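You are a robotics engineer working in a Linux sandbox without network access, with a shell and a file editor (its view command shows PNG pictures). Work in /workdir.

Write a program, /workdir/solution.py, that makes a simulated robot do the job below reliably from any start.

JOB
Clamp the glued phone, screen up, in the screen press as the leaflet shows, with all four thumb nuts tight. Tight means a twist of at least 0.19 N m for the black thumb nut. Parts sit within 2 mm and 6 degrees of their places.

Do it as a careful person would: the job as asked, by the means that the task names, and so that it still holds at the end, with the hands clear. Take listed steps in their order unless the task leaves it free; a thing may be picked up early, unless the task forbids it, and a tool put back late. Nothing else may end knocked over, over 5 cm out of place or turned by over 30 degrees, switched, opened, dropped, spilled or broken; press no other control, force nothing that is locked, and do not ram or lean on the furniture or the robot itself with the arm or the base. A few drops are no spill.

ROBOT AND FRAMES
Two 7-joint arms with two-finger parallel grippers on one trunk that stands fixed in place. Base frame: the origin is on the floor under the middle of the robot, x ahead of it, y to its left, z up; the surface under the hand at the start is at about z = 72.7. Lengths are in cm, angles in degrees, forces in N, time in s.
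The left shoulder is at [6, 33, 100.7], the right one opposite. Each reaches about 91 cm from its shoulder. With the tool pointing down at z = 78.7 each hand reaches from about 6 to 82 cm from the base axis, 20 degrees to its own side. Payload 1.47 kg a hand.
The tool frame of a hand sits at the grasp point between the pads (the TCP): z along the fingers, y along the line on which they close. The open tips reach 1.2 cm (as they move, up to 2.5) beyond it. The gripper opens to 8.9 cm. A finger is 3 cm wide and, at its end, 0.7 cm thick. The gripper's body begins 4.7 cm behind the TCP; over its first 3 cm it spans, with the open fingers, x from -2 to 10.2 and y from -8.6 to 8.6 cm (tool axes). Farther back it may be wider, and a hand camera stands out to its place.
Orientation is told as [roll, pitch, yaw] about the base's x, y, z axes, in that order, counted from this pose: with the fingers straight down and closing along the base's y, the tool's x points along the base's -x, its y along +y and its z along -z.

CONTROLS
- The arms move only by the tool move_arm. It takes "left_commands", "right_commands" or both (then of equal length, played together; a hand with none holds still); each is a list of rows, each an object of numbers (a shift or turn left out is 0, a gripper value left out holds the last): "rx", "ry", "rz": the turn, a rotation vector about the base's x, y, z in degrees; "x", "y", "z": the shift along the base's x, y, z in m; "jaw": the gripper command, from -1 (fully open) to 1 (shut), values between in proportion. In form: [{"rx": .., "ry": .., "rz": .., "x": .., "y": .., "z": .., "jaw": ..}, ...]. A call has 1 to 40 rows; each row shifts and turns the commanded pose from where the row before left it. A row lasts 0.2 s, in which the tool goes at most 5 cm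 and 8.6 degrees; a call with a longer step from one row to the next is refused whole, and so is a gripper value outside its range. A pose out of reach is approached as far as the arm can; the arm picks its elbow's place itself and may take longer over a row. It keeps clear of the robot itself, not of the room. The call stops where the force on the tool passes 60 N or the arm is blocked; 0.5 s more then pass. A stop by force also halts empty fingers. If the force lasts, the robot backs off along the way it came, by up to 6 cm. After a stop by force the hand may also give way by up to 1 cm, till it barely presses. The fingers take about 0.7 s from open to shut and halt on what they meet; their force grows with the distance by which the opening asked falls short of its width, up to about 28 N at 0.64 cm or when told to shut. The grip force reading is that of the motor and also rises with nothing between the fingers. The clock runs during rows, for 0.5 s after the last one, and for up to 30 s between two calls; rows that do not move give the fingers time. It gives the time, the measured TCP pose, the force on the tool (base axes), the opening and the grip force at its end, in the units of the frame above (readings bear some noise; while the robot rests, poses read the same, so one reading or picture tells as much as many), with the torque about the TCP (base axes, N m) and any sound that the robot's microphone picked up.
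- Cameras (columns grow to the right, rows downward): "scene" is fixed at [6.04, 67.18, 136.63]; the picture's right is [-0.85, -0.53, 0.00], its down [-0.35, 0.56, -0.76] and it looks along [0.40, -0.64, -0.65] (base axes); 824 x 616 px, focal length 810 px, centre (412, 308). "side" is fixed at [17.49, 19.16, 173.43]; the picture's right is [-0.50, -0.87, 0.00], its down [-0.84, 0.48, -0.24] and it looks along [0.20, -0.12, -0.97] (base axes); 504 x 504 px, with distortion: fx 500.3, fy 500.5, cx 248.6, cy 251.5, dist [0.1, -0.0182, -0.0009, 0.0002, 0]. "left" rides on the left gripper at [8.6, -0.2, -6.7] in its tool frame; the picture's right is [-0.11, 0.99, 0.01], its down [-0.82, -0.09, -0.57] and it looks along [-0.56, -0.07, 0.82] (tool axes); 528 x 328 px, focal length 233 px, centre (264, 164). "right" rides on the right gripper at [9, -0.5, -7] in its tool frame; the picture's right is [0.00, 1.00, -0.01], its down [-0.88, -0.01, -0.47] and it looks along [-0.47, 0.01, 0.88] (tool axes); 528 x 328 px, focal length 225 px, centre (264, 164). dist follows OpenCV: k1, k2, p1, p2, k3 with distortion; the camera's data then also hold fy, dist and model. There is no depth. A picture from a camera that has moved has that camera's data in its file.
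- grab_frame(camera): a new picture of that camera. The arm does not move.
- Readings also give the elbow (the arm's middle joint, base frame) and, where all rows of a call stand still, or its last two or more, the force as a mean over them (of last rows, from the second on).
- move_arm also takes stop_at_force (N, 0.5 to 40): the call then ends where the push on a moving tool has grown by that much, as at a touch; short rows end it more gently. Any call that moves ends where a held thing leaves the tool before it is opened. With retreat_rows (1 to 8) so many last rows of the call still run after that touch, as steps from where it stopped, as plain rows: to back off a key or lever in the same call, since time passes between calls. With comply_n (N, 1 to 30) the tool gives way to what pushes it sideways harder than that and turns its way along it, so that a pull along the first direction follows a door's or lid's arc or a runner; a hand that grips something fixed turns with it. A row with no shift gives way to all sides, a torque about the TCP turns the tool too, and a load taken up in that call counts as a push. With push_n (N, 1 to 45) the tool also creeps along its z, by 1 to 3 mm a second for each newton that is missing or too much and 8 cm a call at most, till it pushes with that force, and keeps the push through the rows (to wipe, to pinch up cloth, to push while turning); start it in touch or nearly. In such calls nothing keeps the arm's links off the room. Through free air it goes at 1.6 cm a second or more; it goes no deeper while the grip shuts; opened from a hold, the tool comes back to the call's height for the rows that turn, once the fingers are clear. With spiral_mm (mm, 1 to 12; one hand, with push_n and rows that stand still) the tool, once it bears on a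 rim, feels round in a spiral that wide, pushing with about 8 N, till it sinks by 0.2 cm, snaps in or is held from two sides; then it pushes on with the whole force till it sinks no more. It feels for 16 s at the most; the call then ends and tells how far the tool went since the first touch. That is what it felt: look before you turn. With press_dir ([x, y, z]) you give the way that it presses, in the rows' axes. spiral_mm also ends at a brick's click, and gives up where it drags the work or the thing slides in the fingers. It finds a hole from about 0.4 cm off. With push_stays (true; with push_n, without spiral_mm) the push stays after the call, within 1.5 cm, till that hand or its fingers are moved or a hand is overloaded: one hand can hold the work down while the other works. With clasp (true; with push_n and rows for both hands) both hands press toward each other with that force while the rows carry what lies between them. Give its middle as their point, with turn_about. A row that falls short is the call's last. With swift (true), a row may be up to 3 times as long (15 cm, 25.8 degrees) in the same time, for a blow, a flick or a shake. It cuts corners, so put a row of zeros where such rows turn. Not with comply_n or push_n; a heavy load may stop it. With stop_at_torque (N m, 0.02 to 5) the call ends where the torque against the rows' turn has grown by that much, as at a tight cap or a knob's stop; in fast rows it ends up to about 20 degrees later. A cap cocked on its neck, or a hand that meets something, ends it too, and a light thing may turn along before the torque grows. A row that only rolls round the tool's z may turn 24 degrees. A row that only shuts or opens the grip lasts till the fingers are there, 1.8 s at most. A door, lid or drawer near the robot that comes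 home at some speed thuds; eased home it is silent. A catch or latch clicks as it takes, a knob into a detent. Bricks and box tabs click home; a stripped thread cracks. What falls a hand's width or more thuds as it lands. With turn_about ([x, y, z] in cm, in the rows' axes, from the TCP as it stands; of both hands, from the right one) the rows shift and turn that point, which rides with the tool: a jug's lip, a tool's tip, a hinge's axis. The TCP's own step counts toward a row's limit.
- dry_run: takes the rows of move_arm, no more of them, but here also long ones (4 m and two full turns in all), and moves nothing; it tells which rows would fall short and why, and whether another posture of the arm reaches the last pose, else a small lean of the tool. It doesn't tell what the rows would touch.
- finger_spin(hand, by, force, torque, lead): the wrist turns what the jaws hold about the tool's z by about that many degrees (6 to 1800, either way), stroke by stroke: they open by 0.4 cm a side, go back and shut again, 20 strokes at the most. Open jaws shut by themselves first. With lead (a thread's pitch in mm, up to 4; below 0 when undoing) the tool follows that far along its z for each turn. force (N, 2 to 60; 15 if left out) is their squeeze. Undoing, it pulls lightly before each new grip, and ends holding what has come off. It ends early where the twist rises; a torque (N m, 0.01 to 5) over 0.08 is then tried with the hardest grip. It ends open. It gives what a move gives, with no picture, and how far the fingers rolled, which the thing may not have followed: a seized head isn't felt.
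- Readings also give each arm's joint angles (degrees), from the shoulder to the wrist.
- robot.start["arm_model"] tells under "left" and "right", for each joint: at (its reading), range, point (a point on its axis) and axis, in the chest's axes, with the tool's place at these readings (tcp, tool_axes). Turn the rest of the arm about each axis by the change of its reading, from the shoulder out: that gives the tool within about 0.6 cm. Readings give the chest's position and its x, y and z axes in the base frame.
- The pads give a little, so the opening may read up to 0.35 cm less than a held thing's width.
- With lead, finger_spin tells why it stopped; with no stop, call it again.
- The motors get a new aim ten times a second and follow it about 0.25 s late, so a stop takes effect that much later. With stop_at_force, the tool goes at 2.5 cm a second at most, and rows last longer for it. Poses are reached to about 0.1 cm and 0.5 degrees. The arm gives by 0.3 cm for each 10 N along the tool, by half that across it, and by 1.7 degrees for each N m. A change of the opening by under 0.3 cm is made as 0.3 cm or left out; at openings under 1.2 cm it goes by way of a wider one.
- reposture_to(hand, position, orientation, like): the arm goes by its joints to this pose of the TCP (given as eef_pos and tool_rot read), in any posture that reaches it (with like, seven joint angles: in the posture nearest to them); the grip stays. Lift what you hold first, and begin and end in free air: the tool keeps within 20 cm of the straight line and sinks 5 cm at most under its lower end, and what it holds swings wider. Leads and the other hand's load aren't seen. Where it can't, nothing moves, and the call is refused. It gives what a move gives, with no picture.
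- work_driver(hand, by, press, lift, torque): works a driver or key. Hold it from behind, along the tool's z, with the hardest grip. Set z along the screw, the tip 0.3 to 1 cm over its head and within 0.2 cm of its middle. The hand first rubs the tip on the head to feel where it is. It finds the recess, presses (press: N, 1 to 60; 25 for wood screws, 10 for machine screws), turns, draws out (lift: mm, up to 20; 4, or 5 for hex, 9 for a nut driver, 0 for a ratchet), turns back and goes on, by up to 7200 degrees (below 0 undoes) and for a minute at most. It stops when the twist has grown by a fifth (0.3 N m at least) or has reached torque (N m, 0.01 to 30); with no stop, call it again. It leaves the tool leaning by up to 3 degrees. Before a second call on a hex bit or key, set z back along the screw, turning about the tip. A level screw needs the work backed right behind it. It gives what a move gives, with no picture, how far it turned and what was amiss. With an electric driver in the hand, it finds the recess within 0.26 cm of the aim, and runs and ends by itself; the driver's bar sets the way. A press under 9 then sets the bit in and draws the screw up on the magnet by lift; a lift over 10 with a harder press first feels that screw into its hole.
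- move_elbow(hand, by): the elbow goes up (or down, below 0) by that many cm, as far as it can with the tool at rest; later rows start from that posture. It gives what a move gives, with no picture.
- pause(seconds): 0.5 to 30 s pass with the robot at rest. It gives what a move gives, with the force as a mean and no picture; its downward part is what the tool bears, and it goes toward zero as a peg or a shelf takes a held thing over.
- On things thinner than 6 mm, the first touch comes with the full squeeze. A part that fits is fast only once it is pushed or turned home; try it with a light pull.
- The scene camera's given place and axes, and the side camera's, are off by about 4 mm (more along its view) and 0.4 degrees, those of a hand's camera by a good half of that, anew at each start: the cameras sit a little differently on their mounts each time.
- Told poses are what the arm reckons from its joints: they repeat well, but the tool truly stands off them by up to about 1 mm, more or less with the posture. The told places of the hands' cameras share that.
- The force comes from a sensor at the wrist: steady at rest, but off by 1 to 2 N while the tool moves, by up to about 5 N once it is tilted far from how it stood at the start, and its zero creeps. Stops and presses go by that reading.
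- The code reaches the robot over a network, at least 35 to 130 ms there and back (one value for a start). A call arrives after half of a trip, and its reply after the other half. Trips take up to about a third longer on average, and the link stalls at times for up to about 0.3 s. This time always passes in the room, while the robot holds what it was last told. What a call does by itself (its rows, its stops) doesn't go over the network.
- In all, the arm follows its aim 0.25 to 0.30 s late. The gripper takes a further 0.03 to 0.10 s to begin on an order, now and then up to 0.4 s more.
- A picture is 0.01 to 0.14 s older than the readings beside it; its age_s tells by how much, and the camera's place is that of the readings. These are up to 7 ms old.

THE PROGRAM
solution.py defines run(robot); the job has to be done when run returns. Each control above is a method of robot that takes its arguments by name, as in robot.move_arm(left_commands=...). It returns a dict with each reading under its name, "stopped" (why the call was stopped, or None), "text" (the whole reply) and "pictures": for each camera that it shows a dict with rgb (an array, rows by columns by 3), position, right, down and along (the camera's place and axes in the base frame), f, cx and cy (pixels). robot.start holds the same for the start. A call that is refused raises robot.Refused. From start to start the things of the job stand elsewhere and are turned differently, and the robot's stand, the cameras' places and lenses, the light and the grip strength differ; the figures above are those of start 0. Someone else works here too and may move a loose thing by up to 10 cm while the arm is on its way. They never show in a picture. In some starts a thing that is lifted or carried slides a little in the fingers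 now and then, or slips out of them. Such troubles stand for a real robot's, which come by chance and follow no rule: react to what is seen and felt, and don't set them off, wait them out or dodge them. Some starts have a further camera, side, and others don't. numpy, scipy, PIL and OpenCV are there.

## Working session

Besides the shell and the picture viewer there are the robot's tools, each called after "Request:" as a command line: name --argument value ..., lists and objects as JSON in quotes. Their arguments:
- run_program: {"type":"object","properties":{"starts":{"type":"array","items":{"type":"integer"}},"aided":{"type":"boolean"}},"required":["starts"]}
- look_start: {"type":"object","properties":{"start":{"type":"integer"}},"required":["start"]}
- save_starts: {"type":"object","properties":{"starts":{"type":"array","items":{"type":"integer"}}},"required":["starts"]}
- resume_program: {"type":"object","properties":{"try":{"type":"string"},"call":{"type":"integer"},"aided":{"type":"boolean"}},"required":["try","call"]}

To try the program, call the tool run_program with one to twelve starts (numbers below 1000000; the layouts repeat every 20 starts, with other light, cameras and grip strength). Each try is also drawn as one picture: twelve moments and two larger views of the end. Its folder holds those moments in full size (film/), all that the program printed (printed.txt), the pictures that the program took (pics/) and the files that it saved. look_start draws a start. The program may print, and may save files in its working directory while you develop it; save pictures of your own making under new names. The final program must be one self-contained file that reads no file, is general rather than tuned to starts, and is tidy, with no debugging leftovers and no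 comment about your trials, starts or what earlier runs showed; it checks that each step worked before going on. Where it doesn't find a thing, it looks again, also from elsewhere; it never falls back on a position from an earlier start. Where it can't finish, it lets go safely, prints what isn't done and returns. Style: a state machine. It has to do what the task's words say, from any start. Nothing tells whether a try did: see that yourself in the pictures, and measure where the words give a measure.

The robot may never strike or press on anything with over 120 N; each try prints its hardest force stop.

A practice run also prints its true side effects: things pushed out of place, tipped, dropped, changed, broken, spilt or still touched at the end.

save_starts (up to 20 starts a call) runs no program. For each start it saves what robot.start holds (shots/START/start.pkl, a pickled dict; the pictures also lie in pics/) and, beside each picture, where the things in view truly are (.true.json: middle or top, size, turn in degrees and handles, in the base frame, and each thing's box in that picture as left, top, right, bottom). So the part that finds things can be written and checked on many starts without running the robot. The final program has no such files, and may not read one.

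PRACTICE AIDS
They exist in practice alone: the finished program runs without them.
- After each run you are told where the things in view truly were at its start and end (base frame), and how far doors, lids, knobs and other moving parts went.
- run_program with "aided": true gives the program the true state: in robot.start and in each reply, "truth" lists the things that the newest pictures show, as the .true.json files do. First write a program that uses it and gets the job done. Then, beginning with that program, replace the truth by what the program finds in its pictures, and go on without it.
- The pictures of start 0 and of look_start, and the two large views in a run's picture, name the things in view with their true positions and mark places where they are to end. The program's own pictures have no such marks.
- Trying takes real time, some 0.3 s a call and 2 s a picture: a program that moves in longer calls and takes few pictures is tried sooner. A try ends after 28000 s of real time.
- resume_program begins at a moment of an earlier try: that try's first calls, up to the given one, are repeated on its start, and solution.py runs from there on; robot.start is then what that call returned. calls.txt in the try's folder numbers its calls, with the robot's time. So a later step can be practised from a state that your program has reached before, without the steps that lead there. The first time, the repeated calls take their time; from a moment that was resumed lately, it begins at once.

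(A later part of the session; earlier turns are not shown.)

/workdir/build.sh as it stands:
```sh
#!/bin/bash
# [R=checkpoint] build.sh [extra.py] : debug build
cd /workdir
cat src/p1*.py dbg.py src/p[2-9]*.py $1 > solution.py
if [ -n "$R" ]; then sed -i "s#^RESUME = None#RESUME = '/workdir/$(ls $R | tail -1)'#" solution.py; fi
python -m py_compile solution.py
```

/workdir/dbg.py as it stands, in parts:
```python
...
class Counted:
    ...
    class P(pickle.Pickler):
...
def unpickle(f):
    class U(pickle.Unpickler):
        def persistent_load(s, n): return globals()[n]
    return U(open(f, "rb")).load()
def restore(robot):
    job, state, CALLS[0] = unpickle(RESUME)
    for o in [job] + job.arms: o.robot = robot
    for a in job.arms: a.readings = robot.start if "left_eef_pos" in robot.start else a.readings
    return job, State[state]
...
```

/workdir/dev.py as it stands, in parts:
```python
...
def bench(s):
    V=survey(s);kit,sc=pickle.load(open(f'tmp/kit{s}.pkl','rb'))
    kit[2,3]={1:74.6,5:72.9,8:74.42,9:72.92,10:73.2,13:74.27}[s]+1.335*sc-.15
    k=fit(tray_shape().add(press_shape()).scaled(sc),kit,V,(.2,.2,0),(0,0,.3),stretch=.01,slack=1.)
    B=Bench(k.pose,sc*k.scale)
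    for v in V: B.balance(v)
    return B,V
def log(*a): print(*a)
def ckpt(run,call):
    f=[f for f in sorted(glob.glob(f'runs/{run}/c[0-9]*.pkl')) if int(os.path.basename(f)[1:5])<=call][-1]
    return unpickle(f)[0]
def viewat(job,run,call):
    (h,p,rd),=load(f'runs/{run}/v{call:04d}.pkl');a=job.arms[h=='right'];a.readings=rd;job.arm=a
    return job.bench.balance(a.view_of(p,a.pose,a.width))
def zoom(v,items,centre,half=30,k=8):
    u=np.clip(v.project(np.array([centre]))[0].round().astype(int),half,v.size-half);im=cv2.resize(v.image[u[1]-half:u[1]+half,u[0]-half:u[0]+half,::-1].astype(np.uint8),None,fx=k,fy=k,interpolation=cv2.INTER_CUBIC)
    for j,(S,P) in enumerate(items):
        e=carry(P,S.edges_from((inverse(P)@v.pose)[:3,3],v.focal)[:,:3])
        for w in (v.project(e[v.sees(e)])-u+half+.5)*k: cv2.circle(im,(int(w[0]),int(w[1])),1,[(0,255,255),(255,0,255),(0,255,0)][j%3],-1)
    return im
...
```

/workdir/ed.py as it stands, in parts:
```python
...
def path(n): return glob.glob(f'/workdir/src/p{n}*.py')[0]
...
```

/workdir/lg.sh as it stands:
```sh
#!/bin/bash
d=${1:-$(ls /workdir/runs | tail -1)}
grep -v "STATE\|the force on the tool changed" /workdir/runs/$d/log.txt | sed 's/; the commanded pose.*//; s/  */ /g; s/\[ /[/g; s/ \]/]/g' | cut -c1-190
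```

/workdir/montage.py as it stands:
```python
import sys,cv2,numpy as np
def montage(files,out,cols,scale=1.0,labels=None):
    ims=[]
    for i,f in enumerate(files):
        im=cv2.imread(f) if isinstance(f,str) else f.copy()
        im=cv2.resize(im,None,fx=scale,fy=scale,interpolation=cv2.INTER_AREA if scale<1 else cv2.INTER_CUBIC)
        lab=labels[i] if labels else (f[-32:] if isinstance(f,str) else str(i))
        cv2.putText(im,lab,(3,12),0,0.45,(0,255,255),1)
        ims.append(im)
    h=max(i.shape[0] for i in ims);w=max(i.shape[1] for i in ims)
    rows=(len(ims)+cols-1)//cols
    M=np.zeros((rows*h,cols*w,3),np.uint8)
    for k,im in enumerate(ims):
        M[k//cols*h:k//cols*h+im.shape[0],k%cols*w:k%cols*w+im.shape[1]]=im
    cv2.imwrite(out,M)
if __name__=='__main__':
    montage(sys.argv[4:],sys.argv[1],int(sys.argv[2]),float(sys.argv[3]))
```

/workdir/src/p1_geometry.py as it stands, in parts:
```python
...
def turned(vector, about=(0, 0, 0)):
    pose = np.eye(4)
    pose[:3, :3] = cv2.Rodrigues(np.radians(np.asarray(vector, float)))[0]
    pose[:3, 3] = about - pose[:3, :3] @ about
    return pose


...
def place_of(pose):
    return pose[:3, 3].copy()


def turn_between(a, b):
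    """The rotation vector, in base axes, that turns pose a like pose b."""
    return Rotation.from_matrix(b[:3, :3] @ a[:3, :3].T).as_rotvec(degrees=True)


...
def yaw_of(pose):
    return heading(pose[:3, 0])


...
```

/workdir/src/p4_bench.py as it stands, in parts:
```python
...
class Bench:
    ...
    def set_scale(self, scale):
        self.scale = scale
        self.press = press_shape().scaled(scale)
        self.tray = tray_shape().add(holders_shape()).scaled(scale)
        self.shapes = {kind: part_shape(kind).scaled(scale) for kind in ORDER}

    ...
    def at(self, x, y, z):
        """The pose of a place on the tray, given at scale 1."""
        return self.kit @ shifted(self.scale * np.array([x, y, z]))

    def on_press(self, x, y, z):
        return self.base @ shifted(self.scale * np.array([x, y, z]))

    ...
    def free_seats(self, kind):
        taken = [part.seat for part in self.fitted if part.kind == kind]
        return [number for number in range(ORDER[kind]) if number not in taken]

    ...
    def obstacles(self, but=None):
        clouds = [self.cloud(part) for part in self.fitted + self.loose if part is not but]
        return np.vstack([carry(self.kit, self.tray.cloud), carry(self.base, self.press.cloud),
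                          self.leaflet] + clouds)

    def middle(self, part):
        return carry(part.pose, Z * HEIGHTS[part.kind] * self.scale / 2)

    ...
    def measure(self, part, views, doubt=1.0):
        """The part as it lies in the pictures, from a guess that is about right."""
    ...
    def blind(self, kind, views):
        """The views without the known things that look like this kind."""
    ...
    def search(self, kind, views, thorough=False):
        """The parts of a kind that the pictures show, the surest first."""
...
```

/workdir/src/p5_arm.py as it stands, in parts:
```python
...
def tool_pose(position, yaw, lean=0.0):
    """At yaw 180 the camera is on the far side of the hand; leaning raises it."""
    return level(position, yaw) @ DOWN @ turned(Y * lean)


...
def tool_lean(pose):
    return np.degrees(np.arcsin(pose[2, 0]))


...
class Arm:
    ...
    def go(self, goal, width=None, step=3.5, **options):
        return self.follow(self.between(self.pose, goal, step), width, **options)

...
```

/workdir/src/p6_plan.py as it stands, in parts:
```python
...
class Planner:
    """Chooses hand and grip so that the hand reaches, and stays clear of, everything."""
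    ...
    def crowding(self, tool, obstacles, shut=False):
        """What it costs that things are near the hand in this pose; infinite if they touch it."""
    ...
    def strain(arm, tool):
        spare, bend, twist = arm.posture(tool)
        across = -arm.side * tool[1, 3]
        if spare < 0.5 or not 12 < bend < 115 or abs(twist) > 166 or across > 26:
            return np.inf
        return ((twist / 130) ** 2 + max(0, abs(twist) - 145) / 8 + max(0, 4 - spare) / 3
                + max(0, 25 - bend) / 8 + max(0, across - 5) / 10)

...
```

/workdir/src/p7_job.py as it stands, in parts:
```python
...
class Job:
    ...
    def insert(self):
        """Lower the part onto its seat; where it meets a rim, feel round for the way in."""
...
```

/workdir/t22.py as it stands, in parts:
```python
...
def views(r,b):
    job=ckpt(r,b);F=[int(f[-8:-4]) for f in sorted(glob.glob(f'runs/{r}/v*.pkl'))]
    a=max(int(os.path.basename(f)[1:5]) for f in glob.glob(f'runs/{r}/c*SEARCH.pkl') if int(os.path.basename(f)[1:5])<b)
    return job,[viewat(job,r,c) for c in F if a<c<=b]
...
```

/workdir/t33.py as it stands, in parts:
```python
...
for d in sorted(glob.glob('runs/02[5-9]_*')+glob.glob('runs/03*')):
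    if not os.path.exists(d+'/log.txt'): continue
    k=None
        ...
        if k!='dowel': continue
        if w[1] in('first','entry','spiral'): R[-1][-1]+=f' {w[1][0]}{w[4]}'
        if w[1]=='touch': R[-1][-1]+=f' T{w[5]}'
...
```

```bash
cd /workdir && ls runs/036_start100 | grep -v pkl; cat > t34.py <<'E'
from dev import *
T={100:([(40.8,18.8,30),(33.8,-16.8,-158)],[(42.9,-16),(56.9,-133)]),102:([(42.9,41.3,165),(31.1,13.6,164)],[(40.8,89)]),103:([(41.9,.3,132),(42.9,16.2,28)],[(53.7,130),(67.4,88)]),106:([(42.3,10.3,64),(56.9,-35.7,-67)],[(50.7,-12),(65.1,74)]),111:([(63.4,-.5,-69),(32.8,-3.3,-44)],[(44,-52),(57.3,-40)]),115:([(65.7,-5.3,-115),(39.2,-21,-76)],[(47.5,-53),(61.5,-83)]),117:([(37.8,-19.6,146),(50.4,18.5,29)],[(48.5,-21),(62.9,178)]),118:([(54.6,-22.8,-17),(36.1,1.1,-136)],[(40.7,-142),(55,38)]),101:([(52.6,-2.2,177),(81.5,-1.7,37)],[(62.4,148),(76.5,-20)]),104:([(49.6,29.7,-69),(67.5,-29.1,-76)],[(59.8,-110),(74.1,21)]),107:([(30.3,26.4,120),(30.7,-6.7,-26)],[(35.9,-15),(49.9,-62)])}
for s,(A,E) in T.items():
    d=f'runs/036_start{s}';k=None;n=0
    for l in open(d+'/log.txt'):
        w=l.replace('[',' ').replace(']',' ').split()
        if len(w)<2: continue
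        if w[1]=='MOVE':
            k=w[2] if w[-1]!='None' and n<2 else None;n+=1
            if k=='dowel':
                ky=yaw_of(ckpt(d[5:],int(w[0])).bench.kit);p=np.array(w[7:9],float);a=min(A,key=lambda a:np.linalg.norm(p-a[:2]))[2]
                pk,pl=float(w[-6]),float(w[-4]);e=E[1-int(w[-1])][1]
                print(f"\n{s} in-hand {(a-pk)%360:4.0f} in-hole {(a+pl-pk-ky)%360:4.0f} end {(e-ky)%360:4.0f}",end='')
        if k!='dowel': continue
        if w[1]=='grip': print(' g',w[2],end='')
        if w[1] in('first','entry','spiral'): print(f' {w[1][0]}{w[4]}',end='')
        if w[1]=='touch': print(f' T{w[5]}',end='')
        if w[1]=='pinch': print(f' p{(float(w[2])-ky)%360:.0f}:{w[3]}',end='')
E
python t34.py
```

```text
calls.txt
film
film.png
log.txt
pics
printed.txt
solution.py

100 in-hand  225 in-hole  345 end  344 g 0.023 f0.79 e0.69 s0.28 T0.43 T0.34 T0.29 T0.16 p195:0.77 p105:0.77
100 in-hand  352 in-hole  232 end  227 g 0.023 e0.04 T0.02 p240:0.77 p150:0.77
102 in-hand  331 in-hole   91 end   90 g 0.018 f0.84 e0.73 s0.5 T0.48 T0.39 T0.42 T0.4
102 in-hand   15 in-hole  134 end   90 g 0.018
103 in-hand  358 in-hole  118 end  116 g 0.033 e0.05 T0.01 p60:0.8 p150:0.8
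103 in-hand  299 in-hole   74 end   74 g 0.033 f0.83 e0.64 T0.5 T0.23 T0.15 p240:0.76 p150:0.76
106 in-hand  115 in-hole  355 end  350 g 0.044 f0.77 e0.49 T0.41 T0.19 T0.1 p241:0.75 p150:0.75
106 in-hand  201 in-hole   82 end   76 g -0.016 f0.82 e0.62 T0.55 T0.34 T0.27 T0.25
111 in-hand   83 in-hole  323 end  315 g 0.005 e0.07 T0.01 p255:0.72 p165:0.72
111 in-hand   88 in-hole  328 end  327 g 0.005 f0.88 e0.86 s-0.02 T0.03 p225:0.72 p135:0.72
115 in-hand   81 in-hole  321 end  314 g -0.005 f0.25 e0.04 T0.01 p255:0.75 p165:0.75
115 in-hand   42 in-hole  282 end  284 g -0.005 f0.65 e0.38 T0.34 T0.2 T0.12 p240:0.75 p150:0.75
117 in-hand  230 in-hole  350 end  345 g 0.047 f0.82 e0.59 T0.56 T0.28 T0.24 T0.16 p210:0.74 p120:0.74
117 in-hand  302 in-hole  182 end  184 g 0.047 f0.84 e0.58 T0.53 T0.32 T0.26 T0.25
118 in-hand   96 in-hole  216 end  225 g 0.018 f0.25 e-0.01 T0. p210:0.76 p120:0.76
118 in-hand  155 in-hole   35 end   45 g 0.018 e0.05 T-0.02 p240:0.76 p150:0.76
101 in-hand   32 in-hole  152 end  153 g 0.034 e0.04 T-0.01 p105:0.76 p196:0.76
101 in-hand  192 in-hole   72 end  345 g -0.006 f0.79 e0.53 T0.51 T0.24 T-1.19
104 in-hand  118 in-hole  238 end  242 g 0.024 f0.8 e0.02 T-0.02 p210:0.79 p120:0.79
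104 in-hand  141 in-hole   21 end   13 g -0.006 f0.85 e0.71 s0.54 T0.23 T-0.83
107 in-hand  212 in-hole  332 end  343 g -0.003 f0.85 e0.84 s0.17 T0.13 T0.05 p75:0.81 p166:0.81
107 in-hand  178 in-hole  299 end  296 g -0.003 f0.8 e0.4 T0.35 T0.22 T0.13 p211:0.75 p121:0.75
```

```bash
cd /workdir && cat > t35.py <<'E'
from dev import *
for f in sorted(glob.glob('runs/03[46]*/c*INSERT.pkl')):
    if int(os.path.basename(f)[1:5])>260: continue
    job=unpickle(f)[0];m=job.move
    if m.part.kind!='dowel': continue
    B=job.bench;B.set_scale(B.scale);P=Planner(B,job.arms,'dowel');O=B.obstacles()
    print(f[9:-11],m.arm.name[0],m.seat,round(tool_lean(m.place)),*[f"{P.strain(m.arm,p):.0f}/{P.crowding(p,O):.0f}".replace('inf','X') for p in [turned(Z*a,place_of(m.goal))@m.place for a in range(-90,91,15)]])
E
python t35.py | awk '{k=$0; sub(/^[^ ]* /,"",k); if(!(k in s)){s[k]=1; print}}'; for s in 100 103 101; do ./lg.sh 036_start$s | grep -A22 "MOVE pad" | grep -v tuck| head -18; echo; done
```

```text
start1/c0059 l 1 0 1/1 1/1 1/0 1/0 0/0 0/0 0/0 0/1 0/1 0/1 0/1 0/1 0/1
start1/c0115 r 0 30 1/X 0/3 0/1 1/3 1/X 0/1 0/0 1/0 X/0 X/1 X/X X/2 X/1
start1/c0259 r 1 0 0/1 0/1 0/1 0/1 0/1 0/1 0/0 0/0 0/0 0/0 0/0 1/1 1/1
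start10/c0060 r 1 0 0/1 0/1 0/1 0/1 0/1 0/2 0/0 0/0 0/0 0/0 1/0 1/2 1/1
start10/c0110 r 0 0 0/1 0/1 0/1 0/1 0/1 0/2 0/0 0/0 0/0 1/0 1/0 1/2 1/1
start12/c0080 r 1 0 0/2 0/2 0/2 0/2 0/2 0/2 0/0 0/0 0/0 0/0 1/0 1/2 1/2
start12/c0121 r 0 10 0/0 0/2 0/X 0/2 0/X 0/2 0/0 0/0 0/0 0/0 1/0 1/2 2/X
start13/c0104 r 0 0 0/1 0/1 0/1 0/1 0/1 0/1 0/0 0/0 0/0 0/0 0/0 1/1 1/1
start14/c0059 l 1 0 1/2 1/2 1/0 0/0 0/0 0/0 0/0 0/2 0/2 0/2 0/2 0/2 0/2
start14/c0104 l 0 10 X/X X/2 X/0 X/0 X/0 1/0 1/0 0/1 0/X 0/2 1/X 1/1 X/0
start16/c0059 l 1 0 1/1 1/2 0/0 0/0 0/0 0/0 0/0 0/2 0/1 0/1 0/1 0/1 0/1
start16/c0104 l 0 0 1/1 1/2 0/0 0/0 0/0 0/0 0/0 0/2 0/1 0/1 0/1 0/1 0/1
start19/c0060 r 1 0 0/1 0/1 0/1 0/1 0/1 0/2 0/0 0/0 0/0 1/0 1/0 1/2 1/1
start19/c0103 r 0 10 X/0 1/1 1/X 1/1 1/X 1/1 1/0 1/0 X/0 X/0 X/0 X/1 X/X
start4/c0058 r 1 0 0/1 0/1 0/1 0/1 0/1 0/1 0/0 0/0 0/0 0/0 1/0 1/1 1/1
start4/c0104 l 0 10 X/3 X/1 X/0 X/0 X/0 1/0 1/0 1/1 1/3 1/1 X/3 X/1 X/0
start5/c0060 r 1 0 0/1 0/1 0/2 0/1 0/1 0/2 0/0 0/0 0/0 0/0 0/0 1/2 1/1
start5/c0122 r 0 0 0/1 0/1 0/2 0/1 0/1 0/2 0/0 0/0 0/0 0/0 1/0 1/2 1/1
start7/c0058 r 1 0 0/1 0/1 0/1 0/1 0/1 0/1 0/0 0/0 0/0 0/0 0/0 0/1 1/1
start7/c0111 l 0 10 1/1 1/3 1/1 0/0 0/0 0/0 0/0 0/0 0/1 0/3 0/1 0/3 0/1
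start8/c0059 l 1 0 2/1 2/2 2/0 1/0 1/0 1/0 1/0 1/2 1/1 1/1 1/2 2/1 2/1
start8/c0122 r 0 0 0/1 0/2 0/2 0/2 0/1 0/2 0/0 0/0 0/0 0/0 1/0 1/2 1/1
start101/c0231 r 0 20 X/X 1/3 0/1 0/3 0/X 0/1 1/0 1/0 X/0 X/1 X/X X/2 X/1
start103/c0075 l 1 0 1/1 1/1 1/0 0/0 0/0 0/0 0/0 0/1 0/1 0/1 0/1 1/1 1/1
start103/c0113 l 0 10 X/2 2/1 1/0 1/0 0/0 0/0 0/0 0/0 0/3 1/1 1/3 2/0 X/0
start104/c0076 l 1 0 1/1 1/1 0/0 0/0 0/0 0/0 0/0 0/1 0/1 0/1 0/1 0/1 0/1
start104/c0123 r 0 20 1/X 1/3 0/1 0/3 0/X 0/1 1/0 X/0 X/0 X/1 X/X X/2 X/1
start106/c0132 r 0 0 0/1 0/1 0/1 0/1 0/1 0/1 0/0 0/0 0/0 0/0 1/0 1/1 1/1
start107/c0075 l 1 0 1/1 0/1 0/0 0/0 0/0 0/0 0/0 0/1 0/1 0/1 0/1 0/1 0/1
start107/c0126 l 0 10 1/1 1/3 1/1 0/0 0/0 0/0 0/0 0/0 0/1 0/X 0/1 0/X 0/1
start109/c0075 l 1 0 1/2 0/2 0/0 0/0 0/0 0/0 0/0 0/2 0/2 0/2 0/2 0/2 0/2
start109/c0186 l 0 0 1/1 0/2 0/0 0/0 0/0 0/0 0/0 0/2 0/1 0/2 0/2 0/2 0/1
start111/c0080 r 1 0 0/2 0/2 0/2 0/2 0/2 0/2 0/0 0/0 0/0 0/0 0/0 1/2 1/2
start111/c0118 r 0 0 0/2 0/2 0/2 0/2 0/2 0/2 0/0 0/0 0/0 0/0 0/0 1/2 1/2
start117/c0075 l 1 0 1/0 1/1 0/0 0/0 0/0 0/0 0/0 0/1 0/0 0/1 0/1 0/1 0/0
start117/c0130 r 0 0 0/0 0/1 0/1 0/1 0/0 0/1 0/0 0/0 0/0 0/0 0/0 1/1 1/0
start118/c0076 l 1 0 1/1 1/1 1/0 0/0 0/0 0/0 0/0 0/1 0/1 0/1 0/1 0/1 0/1
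[253] MOVE pad left 1.275 relays 0 [51.08 30.68 74.43] yaw/lean [180. 0. 180. 0.] seat 0
[255] seen [-0.01 -0.04 0.] 0.0 [0.98 0.97] [0. 0. 0.] 0.968
[257] seen [0.01 -0.02 0.] 0.0 [0.98 0.96] [0.01 -0. 0.] 0.956
[259] down [0.06 -0.02 0.08] False
[260] grip -0.625 0.3 [0. -0.4 0.4]
[263] pad end [-0.11 -0.03 0.25] [-0. 11.08 -0.25] 0.929
[263] press [0.13 0.02 0.] [0.03 -0.02 0.13] 0.97 275
[266] pad end [-0.09 -0.02 0.24] [0. 12.42 -0.16] 0.91
[266] press [0.02 0.03 0.] [0.01 0.34 -0.16] 0.914 602
[292] entry [0.03 -0.06 0.03] [0.1 -0.2 0.03] depth 0.478 [-0.6 -0.2 2.8] 542.7
[298] touch left [-0. -0.03 0.98] -220.0 0.0
[298] SETBACK the pad is not home 
[319] again [0.07 -0.08 0.] 0.074 0.854 0
[319] stock pad [49.79 0.25 76.4] t2 q0.70
[319] stock nut [46.93 -27.64 74.1] t0 q0.97 [33.86 -11.52 74.1] t0 q0.95 [32.66 -35.51 73.35] t0 q0.86 [31.23 -0.99 73.35] t0 q0.70
[319] stock plate [54.98 -14.72 74.53] t0 q0.82
[319] stock sleeve [35.57 20.76 74.31] t0 q0.96 [33.86 28.41 74.31] t0 q0.96 [31.24 4.52 73.56] t0 q0.94 [34.51 37.1 73.56] t0 q0.86
[319] stock washer [42.04 -10. 74.35] t0 q0.96 [41.98 -22.01 74.35] t0 q0.95 [42.08 -15.98 74.35] t0 q0.93 [41.93 -28.05 74.35] t0 q0.85

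[227] MOVE pad left 1.514 relays 0 [54.09 24.49 75.67] yaw/lean [194. 0. 194. 0.] seat 0
[229] seen [0.04 -0. 0.] 0.0 [0.99 0.96] [0. 0. 0.] 0.983
[231] seen [-0.05 -0.03 0.] 0.0 [0.99 0.96] [0.02 -0. 0.] 0.975
[233] down [0.03 0.01 -0.] False
[234] grip -0.643 0.2 [0. 0.3 -0.7]
[237] pad end [-0.06 -0.02 0.35] [0. 10.02 0.02] 0.862
[237] press [0.14 0.06 0.] [-0.02 0.06 -0.04] 0.999 214
[240] pad end [-0.08 0.03 0.38] [0. 9. 0.09] 0.933
[240] press [0. -0.01 0.] [-0. 0.28 0.02] 0.959 556
[248] entry [0.05 -0.04 0.12] [-0.07 -0.12 0.02] depth 0.491 [1. 0. 2.4] 477.2
[254] touch left [0. -0.04 0.23] -220.0 10.0
[254] SETBACK the pad is not home 
[275] again [0.01 -0.05 0.] 0.11 0.905 0
[275] stock pad [60.65 -5.71 77.5] t0 q0.82
[275] stock nut [50.48 -16.94 75.33] t0 q1.00 [73.85 -31.31 75.33] t0 q1.00 [69.43 -37.3 75.33] t0 q1.00 [44.13 -5.04 75.33] t0 q0.96
[275] stock plate [67.14 -21.08 75.77] t0 q0.95
[275] stock sleeve [66.55 17.48 75.54] t0 q0.99 [49.99 -29.94 75.54] t0 q0.96 [39.09 18.18 75.54] t0 q0.93 [38.42 22.59 75.54] t0 q0.93
[275] stock washer [56.98 -24.08 75.58] t0 q0.89 [55.48 -18.05 75.58] t0 q0.86 [58.48 -29.96 75.58] t0 q0.85 [60.09 -36.04 75.58] t0 q0.81

[438] MOVE pad left 3.234 relays 0 [73.11 25.05 75.61] yaw/lean [175. 20. 175. 20.] seat 0
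[440] seen [-0.01 -0.02 0.] 0.0 [0.99 0.99] [-0. -0. 0.] 0.974
[442] seen [0. -0.02 0.] 0.0 [0.98 0.98] [-0.01 0. 0.] 0.953
[444] down [-0.03 0.04 -0.08] False
[445] grip -0.654 0.2 [1. 0.1 0.3]
[448] pad end [-0.12 -0. 1.06] [0. 6.91 -0.07] 0.997
[448] press [-0.03 0.03 0.] [0.01 0.02 -0.05] 0.987 116
[451] pad end [-0.19 -0.04 1.08] [-0. 6.08 -0.08] 0.977
[451] press [0.02 -0.06 0.] [-0.01 -0.02 0.02] 0.947 396
[468] entry [0.01 -0. 0.21] [-0.02 -0.2 -0.18] depth 0.491 [1.2 -0.5 3.1] 882.8
[469] sunk [0.02 -0. 0.21] [-0.02 -0.2 -0.18] depth 0.491 [0.3 -0.3 4.2] 885.2
[479] touch right [-0.03 -0.03 0.28] -160.0 20.0
[479] SETBACK the pad is not home 
[502] again [-0. 0.05 0.] 0.068 0.856 0
[502] stock pad [69.59 -5.66 77.44] t0 q0.86 [85.05 -6.29 73.55] t4 q0.51
[502] stock nut [52.13 -13.65 75.27] t0 q0.99 [68.27 -34.58 75.27] t0 q0.96 [62.51 -39.7 75.27] t0 q0.96 [56.43 -41.19 74.5] t0 q0.82
[502] stock plate [71.93 -22.72 75.71] t0 q0.97
[502] stock sleeve [52.41 17.22 74.72] t0 q0.98 [63.04 16.28 75.49] t0 q0.97 [56.59 29.28 75.49] t0 q0.96 [53.37 21.14 74.72] t0 q0.84
```

```bash
cd /workdir && cat last.py; ls runs/036_start100/v0{26,27,28,29,30,31}* runs/036_start103/v0{24,25,26,27,28,29,30}* 2>/dev/null | tr '\n' ' '; ./lg.sh 036_start103 | grep -v "tuck\|stock" | tail -22; ./lg.sh 036_start100 | grep -v "tuck\|stock [nswm]\|stock plate" | tail -8
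```

```text
import sys,glob,pickle,cv2
from montage import montage
d=sys.argv[1];F=sorted(glob.glob(f'runs/{d}/v*.pkl'))
if len(sys.argv)>3 or int(sys.argv[2])>0: F=[f for f in F if str(int(f[-8:-4])) in sys.argv[2:]]
else: F=F[int(sys.argv[2]):]
montage([list(pickle.load(open(f,'rb'))['pictures'].values())[0]['rgb'][...,::-1] for f in F],'tmp/m.png',2 if len(F)<5 else 3,1.4 if len(F)<3 else 1.0,[f[-8:-4] for f in F])
runs/036_start100/v0263.pkl runs/036_start100/v0266.pkl runs/036_start100/v0302.pkl runs/036_start100/v0304.pkl runs/036_start100/v0306.pkl runs/036_start100/v0308.pkl runs/036_start100/v0313.pkl runs/036_start100/v0315.pkl runs/036_start100/v0317.pkl runs/036_start100/v0319.pkl runs/036_start103/v0240.pkl runs/036_start103/v0258.pkl runs/036_start103/v0260.pkl runs/036_start103/v0262.pkl runs/036_start103/v0264.pkl runs/036_start103/v0269.pkl runs/036_start103/v0271.pkl runs/036_start103/v0273.pkl runs/036_start103/v0275.pkl runs/036_start103/v0279.pkl runs/036_start103/v0281.pkl runs/036_start103/v0287.pkl runs/036_start103/v0290.pkl runs/036_start103/v0308.pkl [254] SETBACK the pad is not home 
[275] again [0.01 -0.05 0.] 0.11 0.905 0
[276] MOVE pad right 1.217 relays 0 [60.65 -5.71 77.5] yaw/lean [195. 0. 194. 0.] seat 0
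[279] seen [0.02 0. 0.] 0.0 [0.94 0.94] [-0. -0. 0.] 0.895
[281] seen [0.05 -0.01 0.] 0.0 [0.92 0.95] [-0.06 -0.03 0.] 0.843
[283] down [-0.07 0.04 -0.01] False
[284] grip -0.603 0.8 [0.1 -0.7 2.6]
[287] pad end [-0.32 -0.08 -0.12] [-0. 20.32 -0.15] 0.888
[287] press [0.01 -0.1 0.] [-0. 0.01 0.25] 1.0 227
[290] pad end [0.1 -0.07 -0.06] [-0. 1.26 -0.19] 0.731
[290] press [-0.01 -0.03 0.] [-0.01 0.13 -0.02] 0.956 536
[298] entry [0.02 0.01 -0.02] [0.15 -0.17 -0.01] depth 0.491 [-0.5 -0.2 2.8] 572.5
[304] touch right [0.06 -0.02 0.89] -160.0 0.0
[304] SETBACK the pad is not home 
[325] again [-0.03 0.1 0.] -0.161 0.851 0
[328] MOVE pad right 1.216 relays 0 [60.81 -5.6 77.5] yaw/lean [195. 0. 194. 0.] seat 0
[331] seen [-0.07 -0.15 0.] 0.0 [0.81 0.94] [-0. 0. 0.] 0.641
[331] SETBACK the pad is not where it was seen 
[352] again [0.01 0.11 0.] -0.098 0.885 0
[353] MOVE pad left 11.09 relays 1 [60.78 -5.59 77.5] yaw/lean [195. 0. 149. 0.] seat None
[356] seen [-0.09 -0.03 0.] 0.0 [0.83 0.93] [-0. -0. 0.] 0.694
[356] SETBACK the pad is not where it was seen 
[345] again [0.05 -0.11 0.] 0.097 0.776 0
[345] stock pad
[345] stock pad
[345] SETBACK no pad is to be seen 
[365] again [0.11 -0.08 0.] 0.075 0.84 0
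[365] stock pad
[365] stock pad
[365] SETBACK no pad is to be seen 
```

```bash
cd /workdir && cat > t36.py <<'E'
from dev import *
ims=[];L=[]
for r,cs in (('036_start100',(266,302,308,323)),('036_start103',(240,258,279,331)),('036_start101',(451,))):
    F=[int(f[-8:-4]) for f in sorted(glob.glob(f'runs/{r}/v*.pkl'))]
    if r.endswith('101'): cs+=tuple([f for f in F if f>479][0:1]+[f for f in F if f>502][0:2])
    for c in cs:
        c=min(F,key=lambda f:abs(f-c));job=ckpt(r,c);v=viewat(job,r,c);B=job.bench
        d=np.linalg.norm(place_of(v.pose)-place_of(B.base));h=int(min(160,11*v.focal/d))
        ims.append(zoom(v,[],place_of(B.on_press(0,0,1.5)),h,400/2/h)[:400,:400]);L.append(f'{r[-3:]} {c}')
montage(ims,'tmp/m.png',4,1.0,L)
E
python t36.py
```

```text
(no output)
```

View /workdir/tmp/m.png

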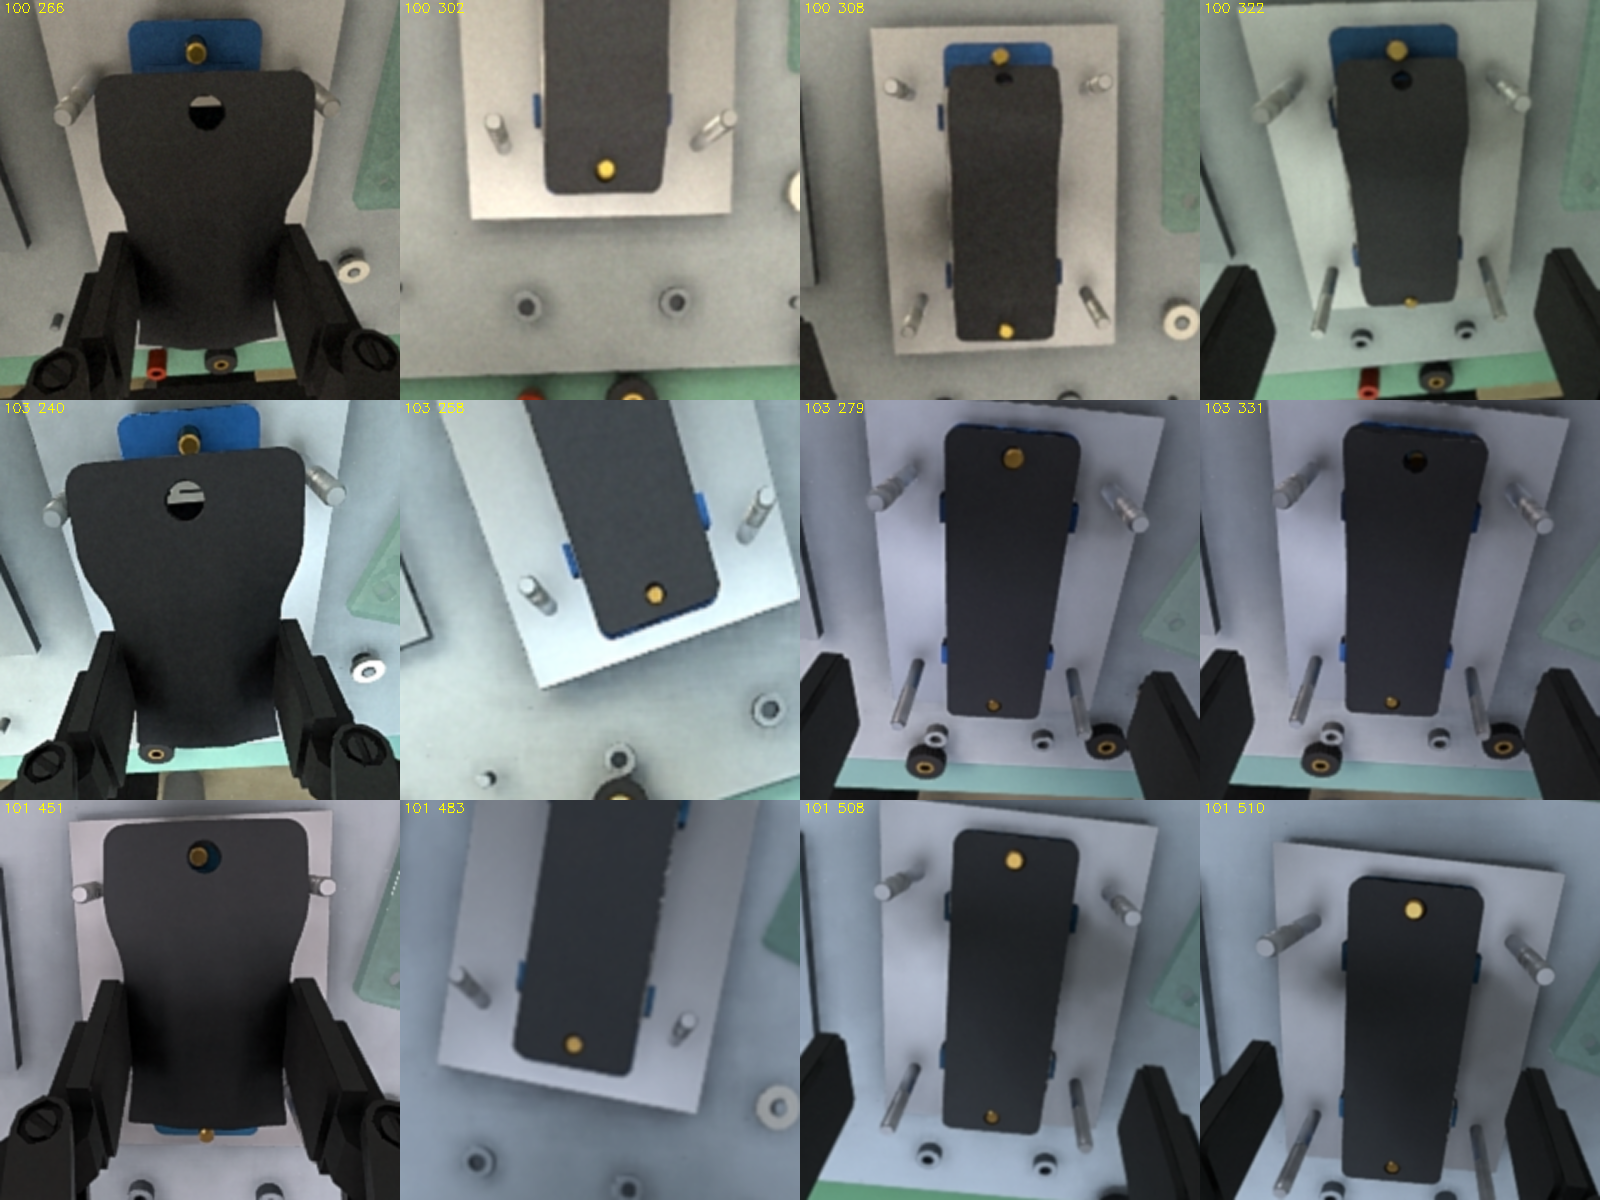

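```bash
cd /workdir && sed -n '262,294p' runs/036_start100/calls.txt | awk '{printf "%s:%s ",$1,$2}'; cat > x_pad.py <<'E'

def side_look(job, tag):
    p = job.robot.grab_frame(camera="right")["pictures"]["right"]["rgb"]
    cv2.imwrite(f"side_{tag}.png", p[..., ::-1])

def resume(robot):
    job, state = restore(robot)
    b = job.bench; L, R = job.arms
    R.go(tool_pose(place_of(b.at(0, -22, 10)), 270, 50))
    R.go(tool_pose(place_of(b.at(0, -15, 2)), 270, 70))
    side_look(job, "0")
    L.readings = R.readings
    old = job.approach
    n = [0]
    def ap(goal, width=None):
        old(goal, width); n[0] += 1; side_look(job, f"a{n[0]:02d}"); log("ap", n[0], place_of(L.pose), turn_between(L.pose, goal))
    job.approach = ap
    job.insert()
    side_look(job, "z")
E
R='runs/036_start100/c0261*' ./build.sh x_pad.py; ls runs/036_start100/c02[56]*
```

```text
262:500.3 263:500.3 264:502.0 265:505.2 266:505.2 267:506.5 268:507.7 269:508.9 270:510.1 271:511.3 272:512.5 273:513.7 274:514.9 275:516.1 276:517.2 277:518.4 278:519.6 279:520.8 280:522.0 281:524.8 282:528.0 283:530.4 284:531.8 285:533.0 286:534.2 287:535.4 288:536.6 289:537.8 290:538.9 291:540.1 292:542.7 293:543.7 294:545.5 runs/036_start100/c0252_CHOOSE.pkl
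runs/036_start100/c0253_PICK.pkl
runs/036_start100/c0261_INSERT.pkl
```

Request:
resume_program --try "036_start100" --call 261

```text
start 100: the program ran to its end; ended at 538 s after 38 calls; force stops 0; side effects: sp plate is still touched; picture: runs/037_start100/film.png
truly, at the start (base frame, cm): brass dowel middle [40.8, 18.8, 74.8], turned 30.0 degrees; brass dowel middle [33.8, -16.8, 74.8], turned -158.0 degrees; blue mould middle [52.1, 14.2, 74.7], turned -86.0 degrees; glued phone middle [51.9, 22.1, 74.7], turned 90.0 degrees; foam pad middle [51.0, 30.6, 74.6], turned -90.0 degrees; clear pressure plate middle [54.9, -14.6, 75.7], turned 90.0 degrees; red stop sleeve middle [31.2, 4.5, 73.7], turned 5.0 degrees; white washer middle [41.9, -9.9, 74.5], turned 89.0 degrees; red stop sleeve middle [35.5, 20.7, 74.4], turned -158.0 degrees; white washer middle [41.9, -15.8, 74.5], turned 88.0 degrees; red stop sleeve middle [34.4, 37.0, 73.7], turned -9.0 degrees; white washer middle [41.8, -21.8, 74.5], turned -89.0 degrees; red stop sleeve middle [33.8, 28.3, 74.4], turned -11.0 degrees; white washer middle [41.8, -27.9, 74.5], turned -99.0 degrees; black thumb nut middle [33.8, -11.4, 74.2], turned -125.0 degrees; black thumb nut middle [46.8, -27.5, 74.2], turned 166.0 degrees
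truly, at the end (base frame, cm): brass dowel middle [42.9, 0.5, 75.4], turned -16.0 degrees; brass dowel middle [56.8, 0.4, 75.3], turned -132.0 degrees; blue mould middle [49.9, 0.5, 75.2], turned -90.0 degrees; glued phone middle [49.9, 0.5, 75.7], turned -90.0 degrees; foam pad middle [49.9, 0.5, 76.4], turned -90.0 degrees; clear pressure plate middle [55.6, -13.2, 75.7], turned 90.0 degrees; red stop sleeve middle [31.2, 4.5, 73.7], turned 5.0 degrees; white washer middle [42.0, -9.9, 74.5], turned 89.0 degrees; red stop sleeve middle [35.5, 20.7, 74.4], turned -158.0 degrees; white washer middle [42.0, -15.8, 74.5], turned 88.0 degrees; red stop sleeve middle [34.4, 37.0, 73.7], turned -9.0 degrees; white washer middle [41.9, -21.8, 74.5], turned -89.0 degrees; red stop sleeve middle [33.8, 28.3, 74.4], turned -11.0 degrees; white washer middle [41.8, -27.9, 74.5], turned -99.0 degrees; black thumb nut middle [33.8, -11.4, 74.2], turned -125.0 degrees; black thumb nut middle [46.8, -27.5, 74.2], turned 166.0 degrees
```

```bash
cd /workdir && ./lg.sh 037_start100; python - <<'E'
import glob,cv2
from montage import montage
F=sorted(glob.glob('runs/037_start100/side_*.png'));F=[F[1]]+F[-5:]
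montage([cv2.imread(f)[:230,100:430] for f in F],'tmp/m.png',3,1.4,[f[-7:-4] for f in F])
E
```

```text
[266] pad end [-0.09 -0.06 0.28] [-0. 11.26 -0.23] 0.954
[266] press [0.14 0.04 0.] [0.02 -0.06 -0.12] 0.97 276
[268] ap 1 [51.1 0.53 88.7] [0.1 0.1 0.08]
[270] ap 2 [51.13 0.51 84.25] [-0.3 0. 0.08]
[271] pad end [-0.11 -0.05 0.25] [-0. 12.97 -0.15] 0.906
[271] press [-0.01 -0.01 0.] [0.05 0.33 0.12] 0.909 605
[273] ap 3 [51.16 0.55 84.68] [-0.3 0.01 -0.3]
[275] ap 4 [51.1 0.5 84.32] [0.4 -0.1 0.2]
[277] ap 5 [51.17 0.5 84.64] [0.1 0.1 -0.1]
[279] ap 6 [51.11 0.53 84.32] [-0. -0. -0.1]
[281] ap 7 [51.12 0.52 84.32] [0. 0. 0.]
[283] ap 8 [47.99 0.55 84.37] [0. 0. 0.]
[285] ap 9 [48.11 0.56 80.16] [0. 0. 0.]
[287] ap 10 [50.83 0.49 79.78] [0. 0. 0.1]
[289] ap 11 [51.13 0.46 79.16] [0. 0. -0.1]
[291] ap 12 [51.13 0.62 79.36] [0. 0. 0.]
[293] ap 13 [51.15 0.44 79.11] [0. 0. 0.]
[295] ap 14 [51.14 0.54 79.37] [0. 0. 0.]
[296] entry [-0.02 0.03 0.04] [0. 0. 0.1] depth 0.478 [-1.1 -1.7 2.5] 535.3
```

View /workdir/tmp/m.png

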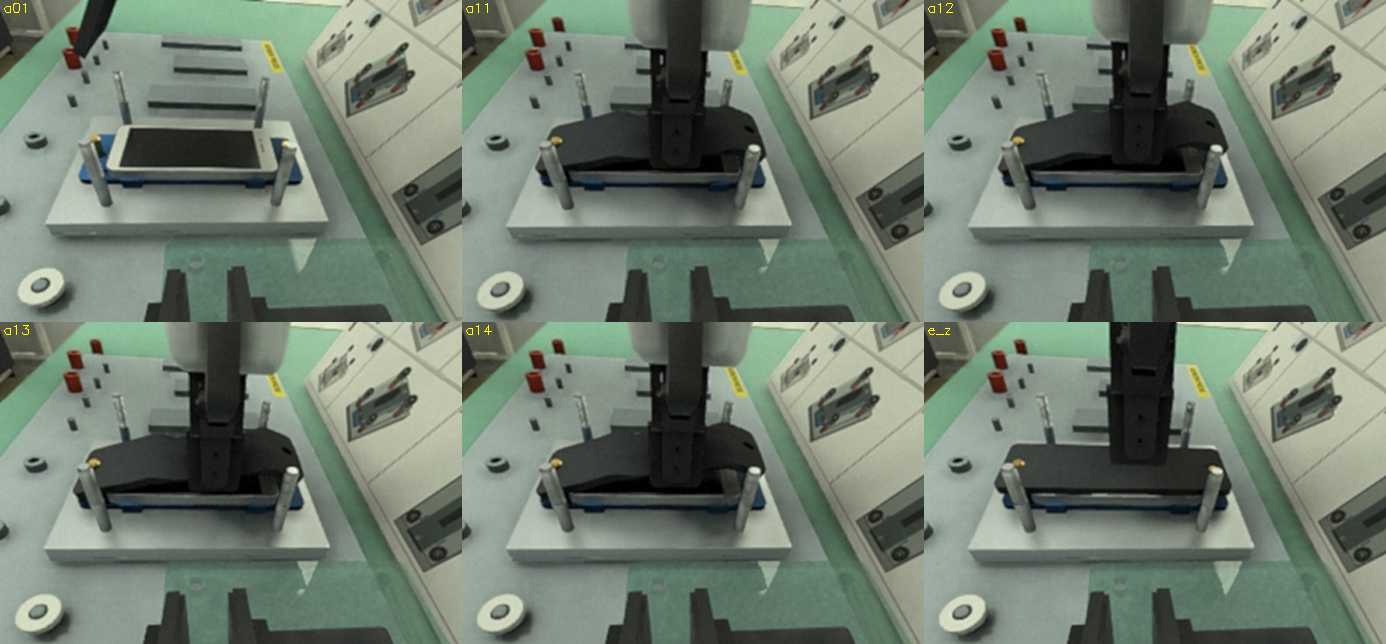

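```bash
cd /workdir && python - <<'E'
import glob,cv2
from montage import montage
F=sorted(glob.glob('runs/037_start100/side_*.png'));F=F[8:11]
montage([cv2.imread(f)[:200,100:430] for f in F],'tmp/m.png',3,1.5,[f[-7:-4] for f in F])
E
```

```text
(no output)
```

View /workdir/tmp/m.png

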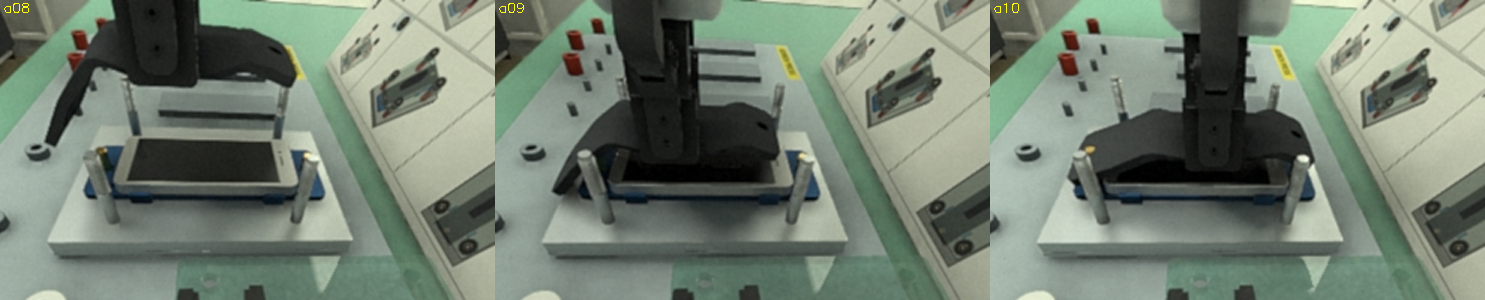

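```bash
cd /workdir && cat > t37.py <<'E'
from t22 import *
import dev
dev.SURE=0.15
for r,b in [('036_start100',319),('036_start100',345),('036_start100',365),('036_start103',325),('036_start103',352),('036_start101',502),('034_start10',50),('034_start14',246),('034_start19',236),('034_start8',243),('034_start7',131),('034_start5',282)]:
    job,V=views(r,b);B=job.bench;B.set_scale(B.scale);B.loose=[p for p in B.loose if p.kind in('mould','phone')]
    if B.free_seats('phone') and not B.loose: B.loose=B.search('phone',V)[:1]
    print(r,b,*[f"{B.middle(p)} q{p.quality:.2f} {np.array(p.detail)}" for p in B.search('pad',V)[:3]])
for r,c in (('036_start100',322),('036_start103',331),('036_start103',356)):
    job=ckpt(r,c);B=job.bench;s=B.measure(job.move.part,B.blind('pad',[viewat(job,r,c)]),2.);print(r,c,s.detail,B.middle(s))
E
python t37.py; ./lg.sh 036_start101 | grep -v "tuck\|stock [nswm]\|stock plate" | tail -18; ./lg.sh 036_start118 | grep "stock nut\|SETB\|dry"
```

```text
036_start100 319 [49.79  0.25 76.4 ] q0.70 [0.84 0.86]
036_start100 345 [50.13  0.26 76.21] q0.43 [0.65 0.87] [54.36  0.05 76.46] q0.19 [0.46 0.64]
036_start100 365 [50.01  0.29 76.16] q0.48 [0.69 0.91]
036_start103 325 [60.81 -5.6  77.5 ] q0.69 [0.83 0.91] [72.24 -3.04 75.89] q0.36 [0.69 0.54] [68.79 10.47 75.24] q0.17 [0.54 0.4 ]
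036_start103 352 [60.78 -5.59 77.5 ] q0.73 [0.85 0.93]
036_start101 502 [69.59 -5.66 77.44] q0.86 [0.93 0.95] [85.05 -6.29 73.55] q0.51 [0.72 0.88] [85.7   0.25 73.08] q0.47 [0.69 0.84]
034_start10 50 [61.92 20.09 74.14] q0.98 [0.99 0.95] [ 44.27 -28.38  72.52] q0.68 [0.82 0.74] [ 44.09 -26.36  72.37] q0.65 [0.8  0.81]
034_start14 246 [72.11 28.53 75.24] q0.77 [0.88 0.93] [64.14  0.45 76.51] q0.61 [0.83 0.62] [61.2   1.14 75.98] q0.42 [0.69 0.62]
034_start19 236 [65.87 18.55 73.85] q0.75 [0.86 0.92] [ 69.05 -10.75  74.45] q0.67 [0.84 0.66] [ 65.9  -11.39  74.54] q0.39 [0.68 0.58]
034_start8 243 [53.99 10.79 75.37] q0.96 [0.98 0.93] [ 50.49 -18.18  76.22] q0.66 [0.86 0.62] [ 53.47 -18.4   77.28] q0.27 [0.63 0.48]
034_start7 131 [42.74 33.68 75.69] q0.53 [0.73 0.91] [43.12 -5.85 76.05] q0.31 [0.65 0.51] [58.54 -7.99 73.75] q0.23 [0.48 0.75]
034_start5 282 [68.23 12.12 73.86] q0.97 [0.98 0.95] [71.62 11.43 73.86] q0.54 [0.73 0.75] [ 60.41 -16.43  74.61] q0.53 [0.8  0.58]
036_start100 322 (np.float64(0.6622468025663844), np.float64(0.895363187509224)) [50.4   0.2  76.61]
036_start103 331 (np.float64(0.8051356771466098), np.float64(0.9364509555703453)) [60.74 -5.76 77.5 ]
036_start103 356 (np.float64(0.833459186859894), np.float64(0.9278404162248187)) [60.69 -5.62 77.5 ]
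[502] again [-0. 0.05 0.] 0.068 0.856 0
[502] stock pad [69.59 -5.66 77.44] t0 q0.86 [85.05 -6.29 73.55] t4 q0.51
[505] MOVE pad right 1.994 relays 0 [69.59 -5.66 77.44] yaw/lean [175. 10. 175. 10.] seat 0
[508] seen [0.07 -0.08 0.] 0.0 [0.94 0.93] [-0. 0. 0.] 0.897
[510] seen [0.06 -0.01 0.] 0.0 [0.91 0.94] [-0.06 0.01 0.] 0.88
[512] down [-0.01 -0.02 0.02] False
[513] grip -0.614 0.8 [-0.9 1.7 2.]
[516] pad end [-0.47 0.01 -0.11] [-0. -2.04 -0.03] 0.634
[516] press [0.03 -0.04 0.] [-0.02 0.01 0.18] 0.909 297
[519] pad end [-0.77 0.04 -0.17] [-0. 2.69 0.] 0.493
[519] SETBACK the pad is not seen in the fingers 
[523] put down [0.04 0.05 0.]
[545] again [-0.03 0.05 0.] -0.105 0.8 0
[545] stock pad [83.92 -16.48 75.27] t3 q0.50
[545] SETBACK no pad is within reach 
[566] again [0. 0.07 0.] -0.107 0.868 0
[566] stock pad [85.14 -2.9 73.63] t3 q0.52 [85.32 -1.02 73.46] t3 q0.51
[566] SETBACK no pad is within reach 
[67] stock nut [55.96 -27.55 75.18] t0 q0.90 [30.65 -26.74 75.18] t0 q0.84 [36.76 -40.51 75.18] t0 q0.80 [25.53 -37.64 74.66] t22 q0.59
[691] SETBACK no nut is within reach 
[712] stock nut [25.54 -37.7 74.64] t20 q0.64
[712] SETBACK no nut is within reach 
[732] stock nut
[732] stock nut
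[732] SETBACK no nut is to be seen 
[754] stock nut [25.5 -37.67 74.66] t23 q0.70
[754] SETBACK no nut is within reach 
```

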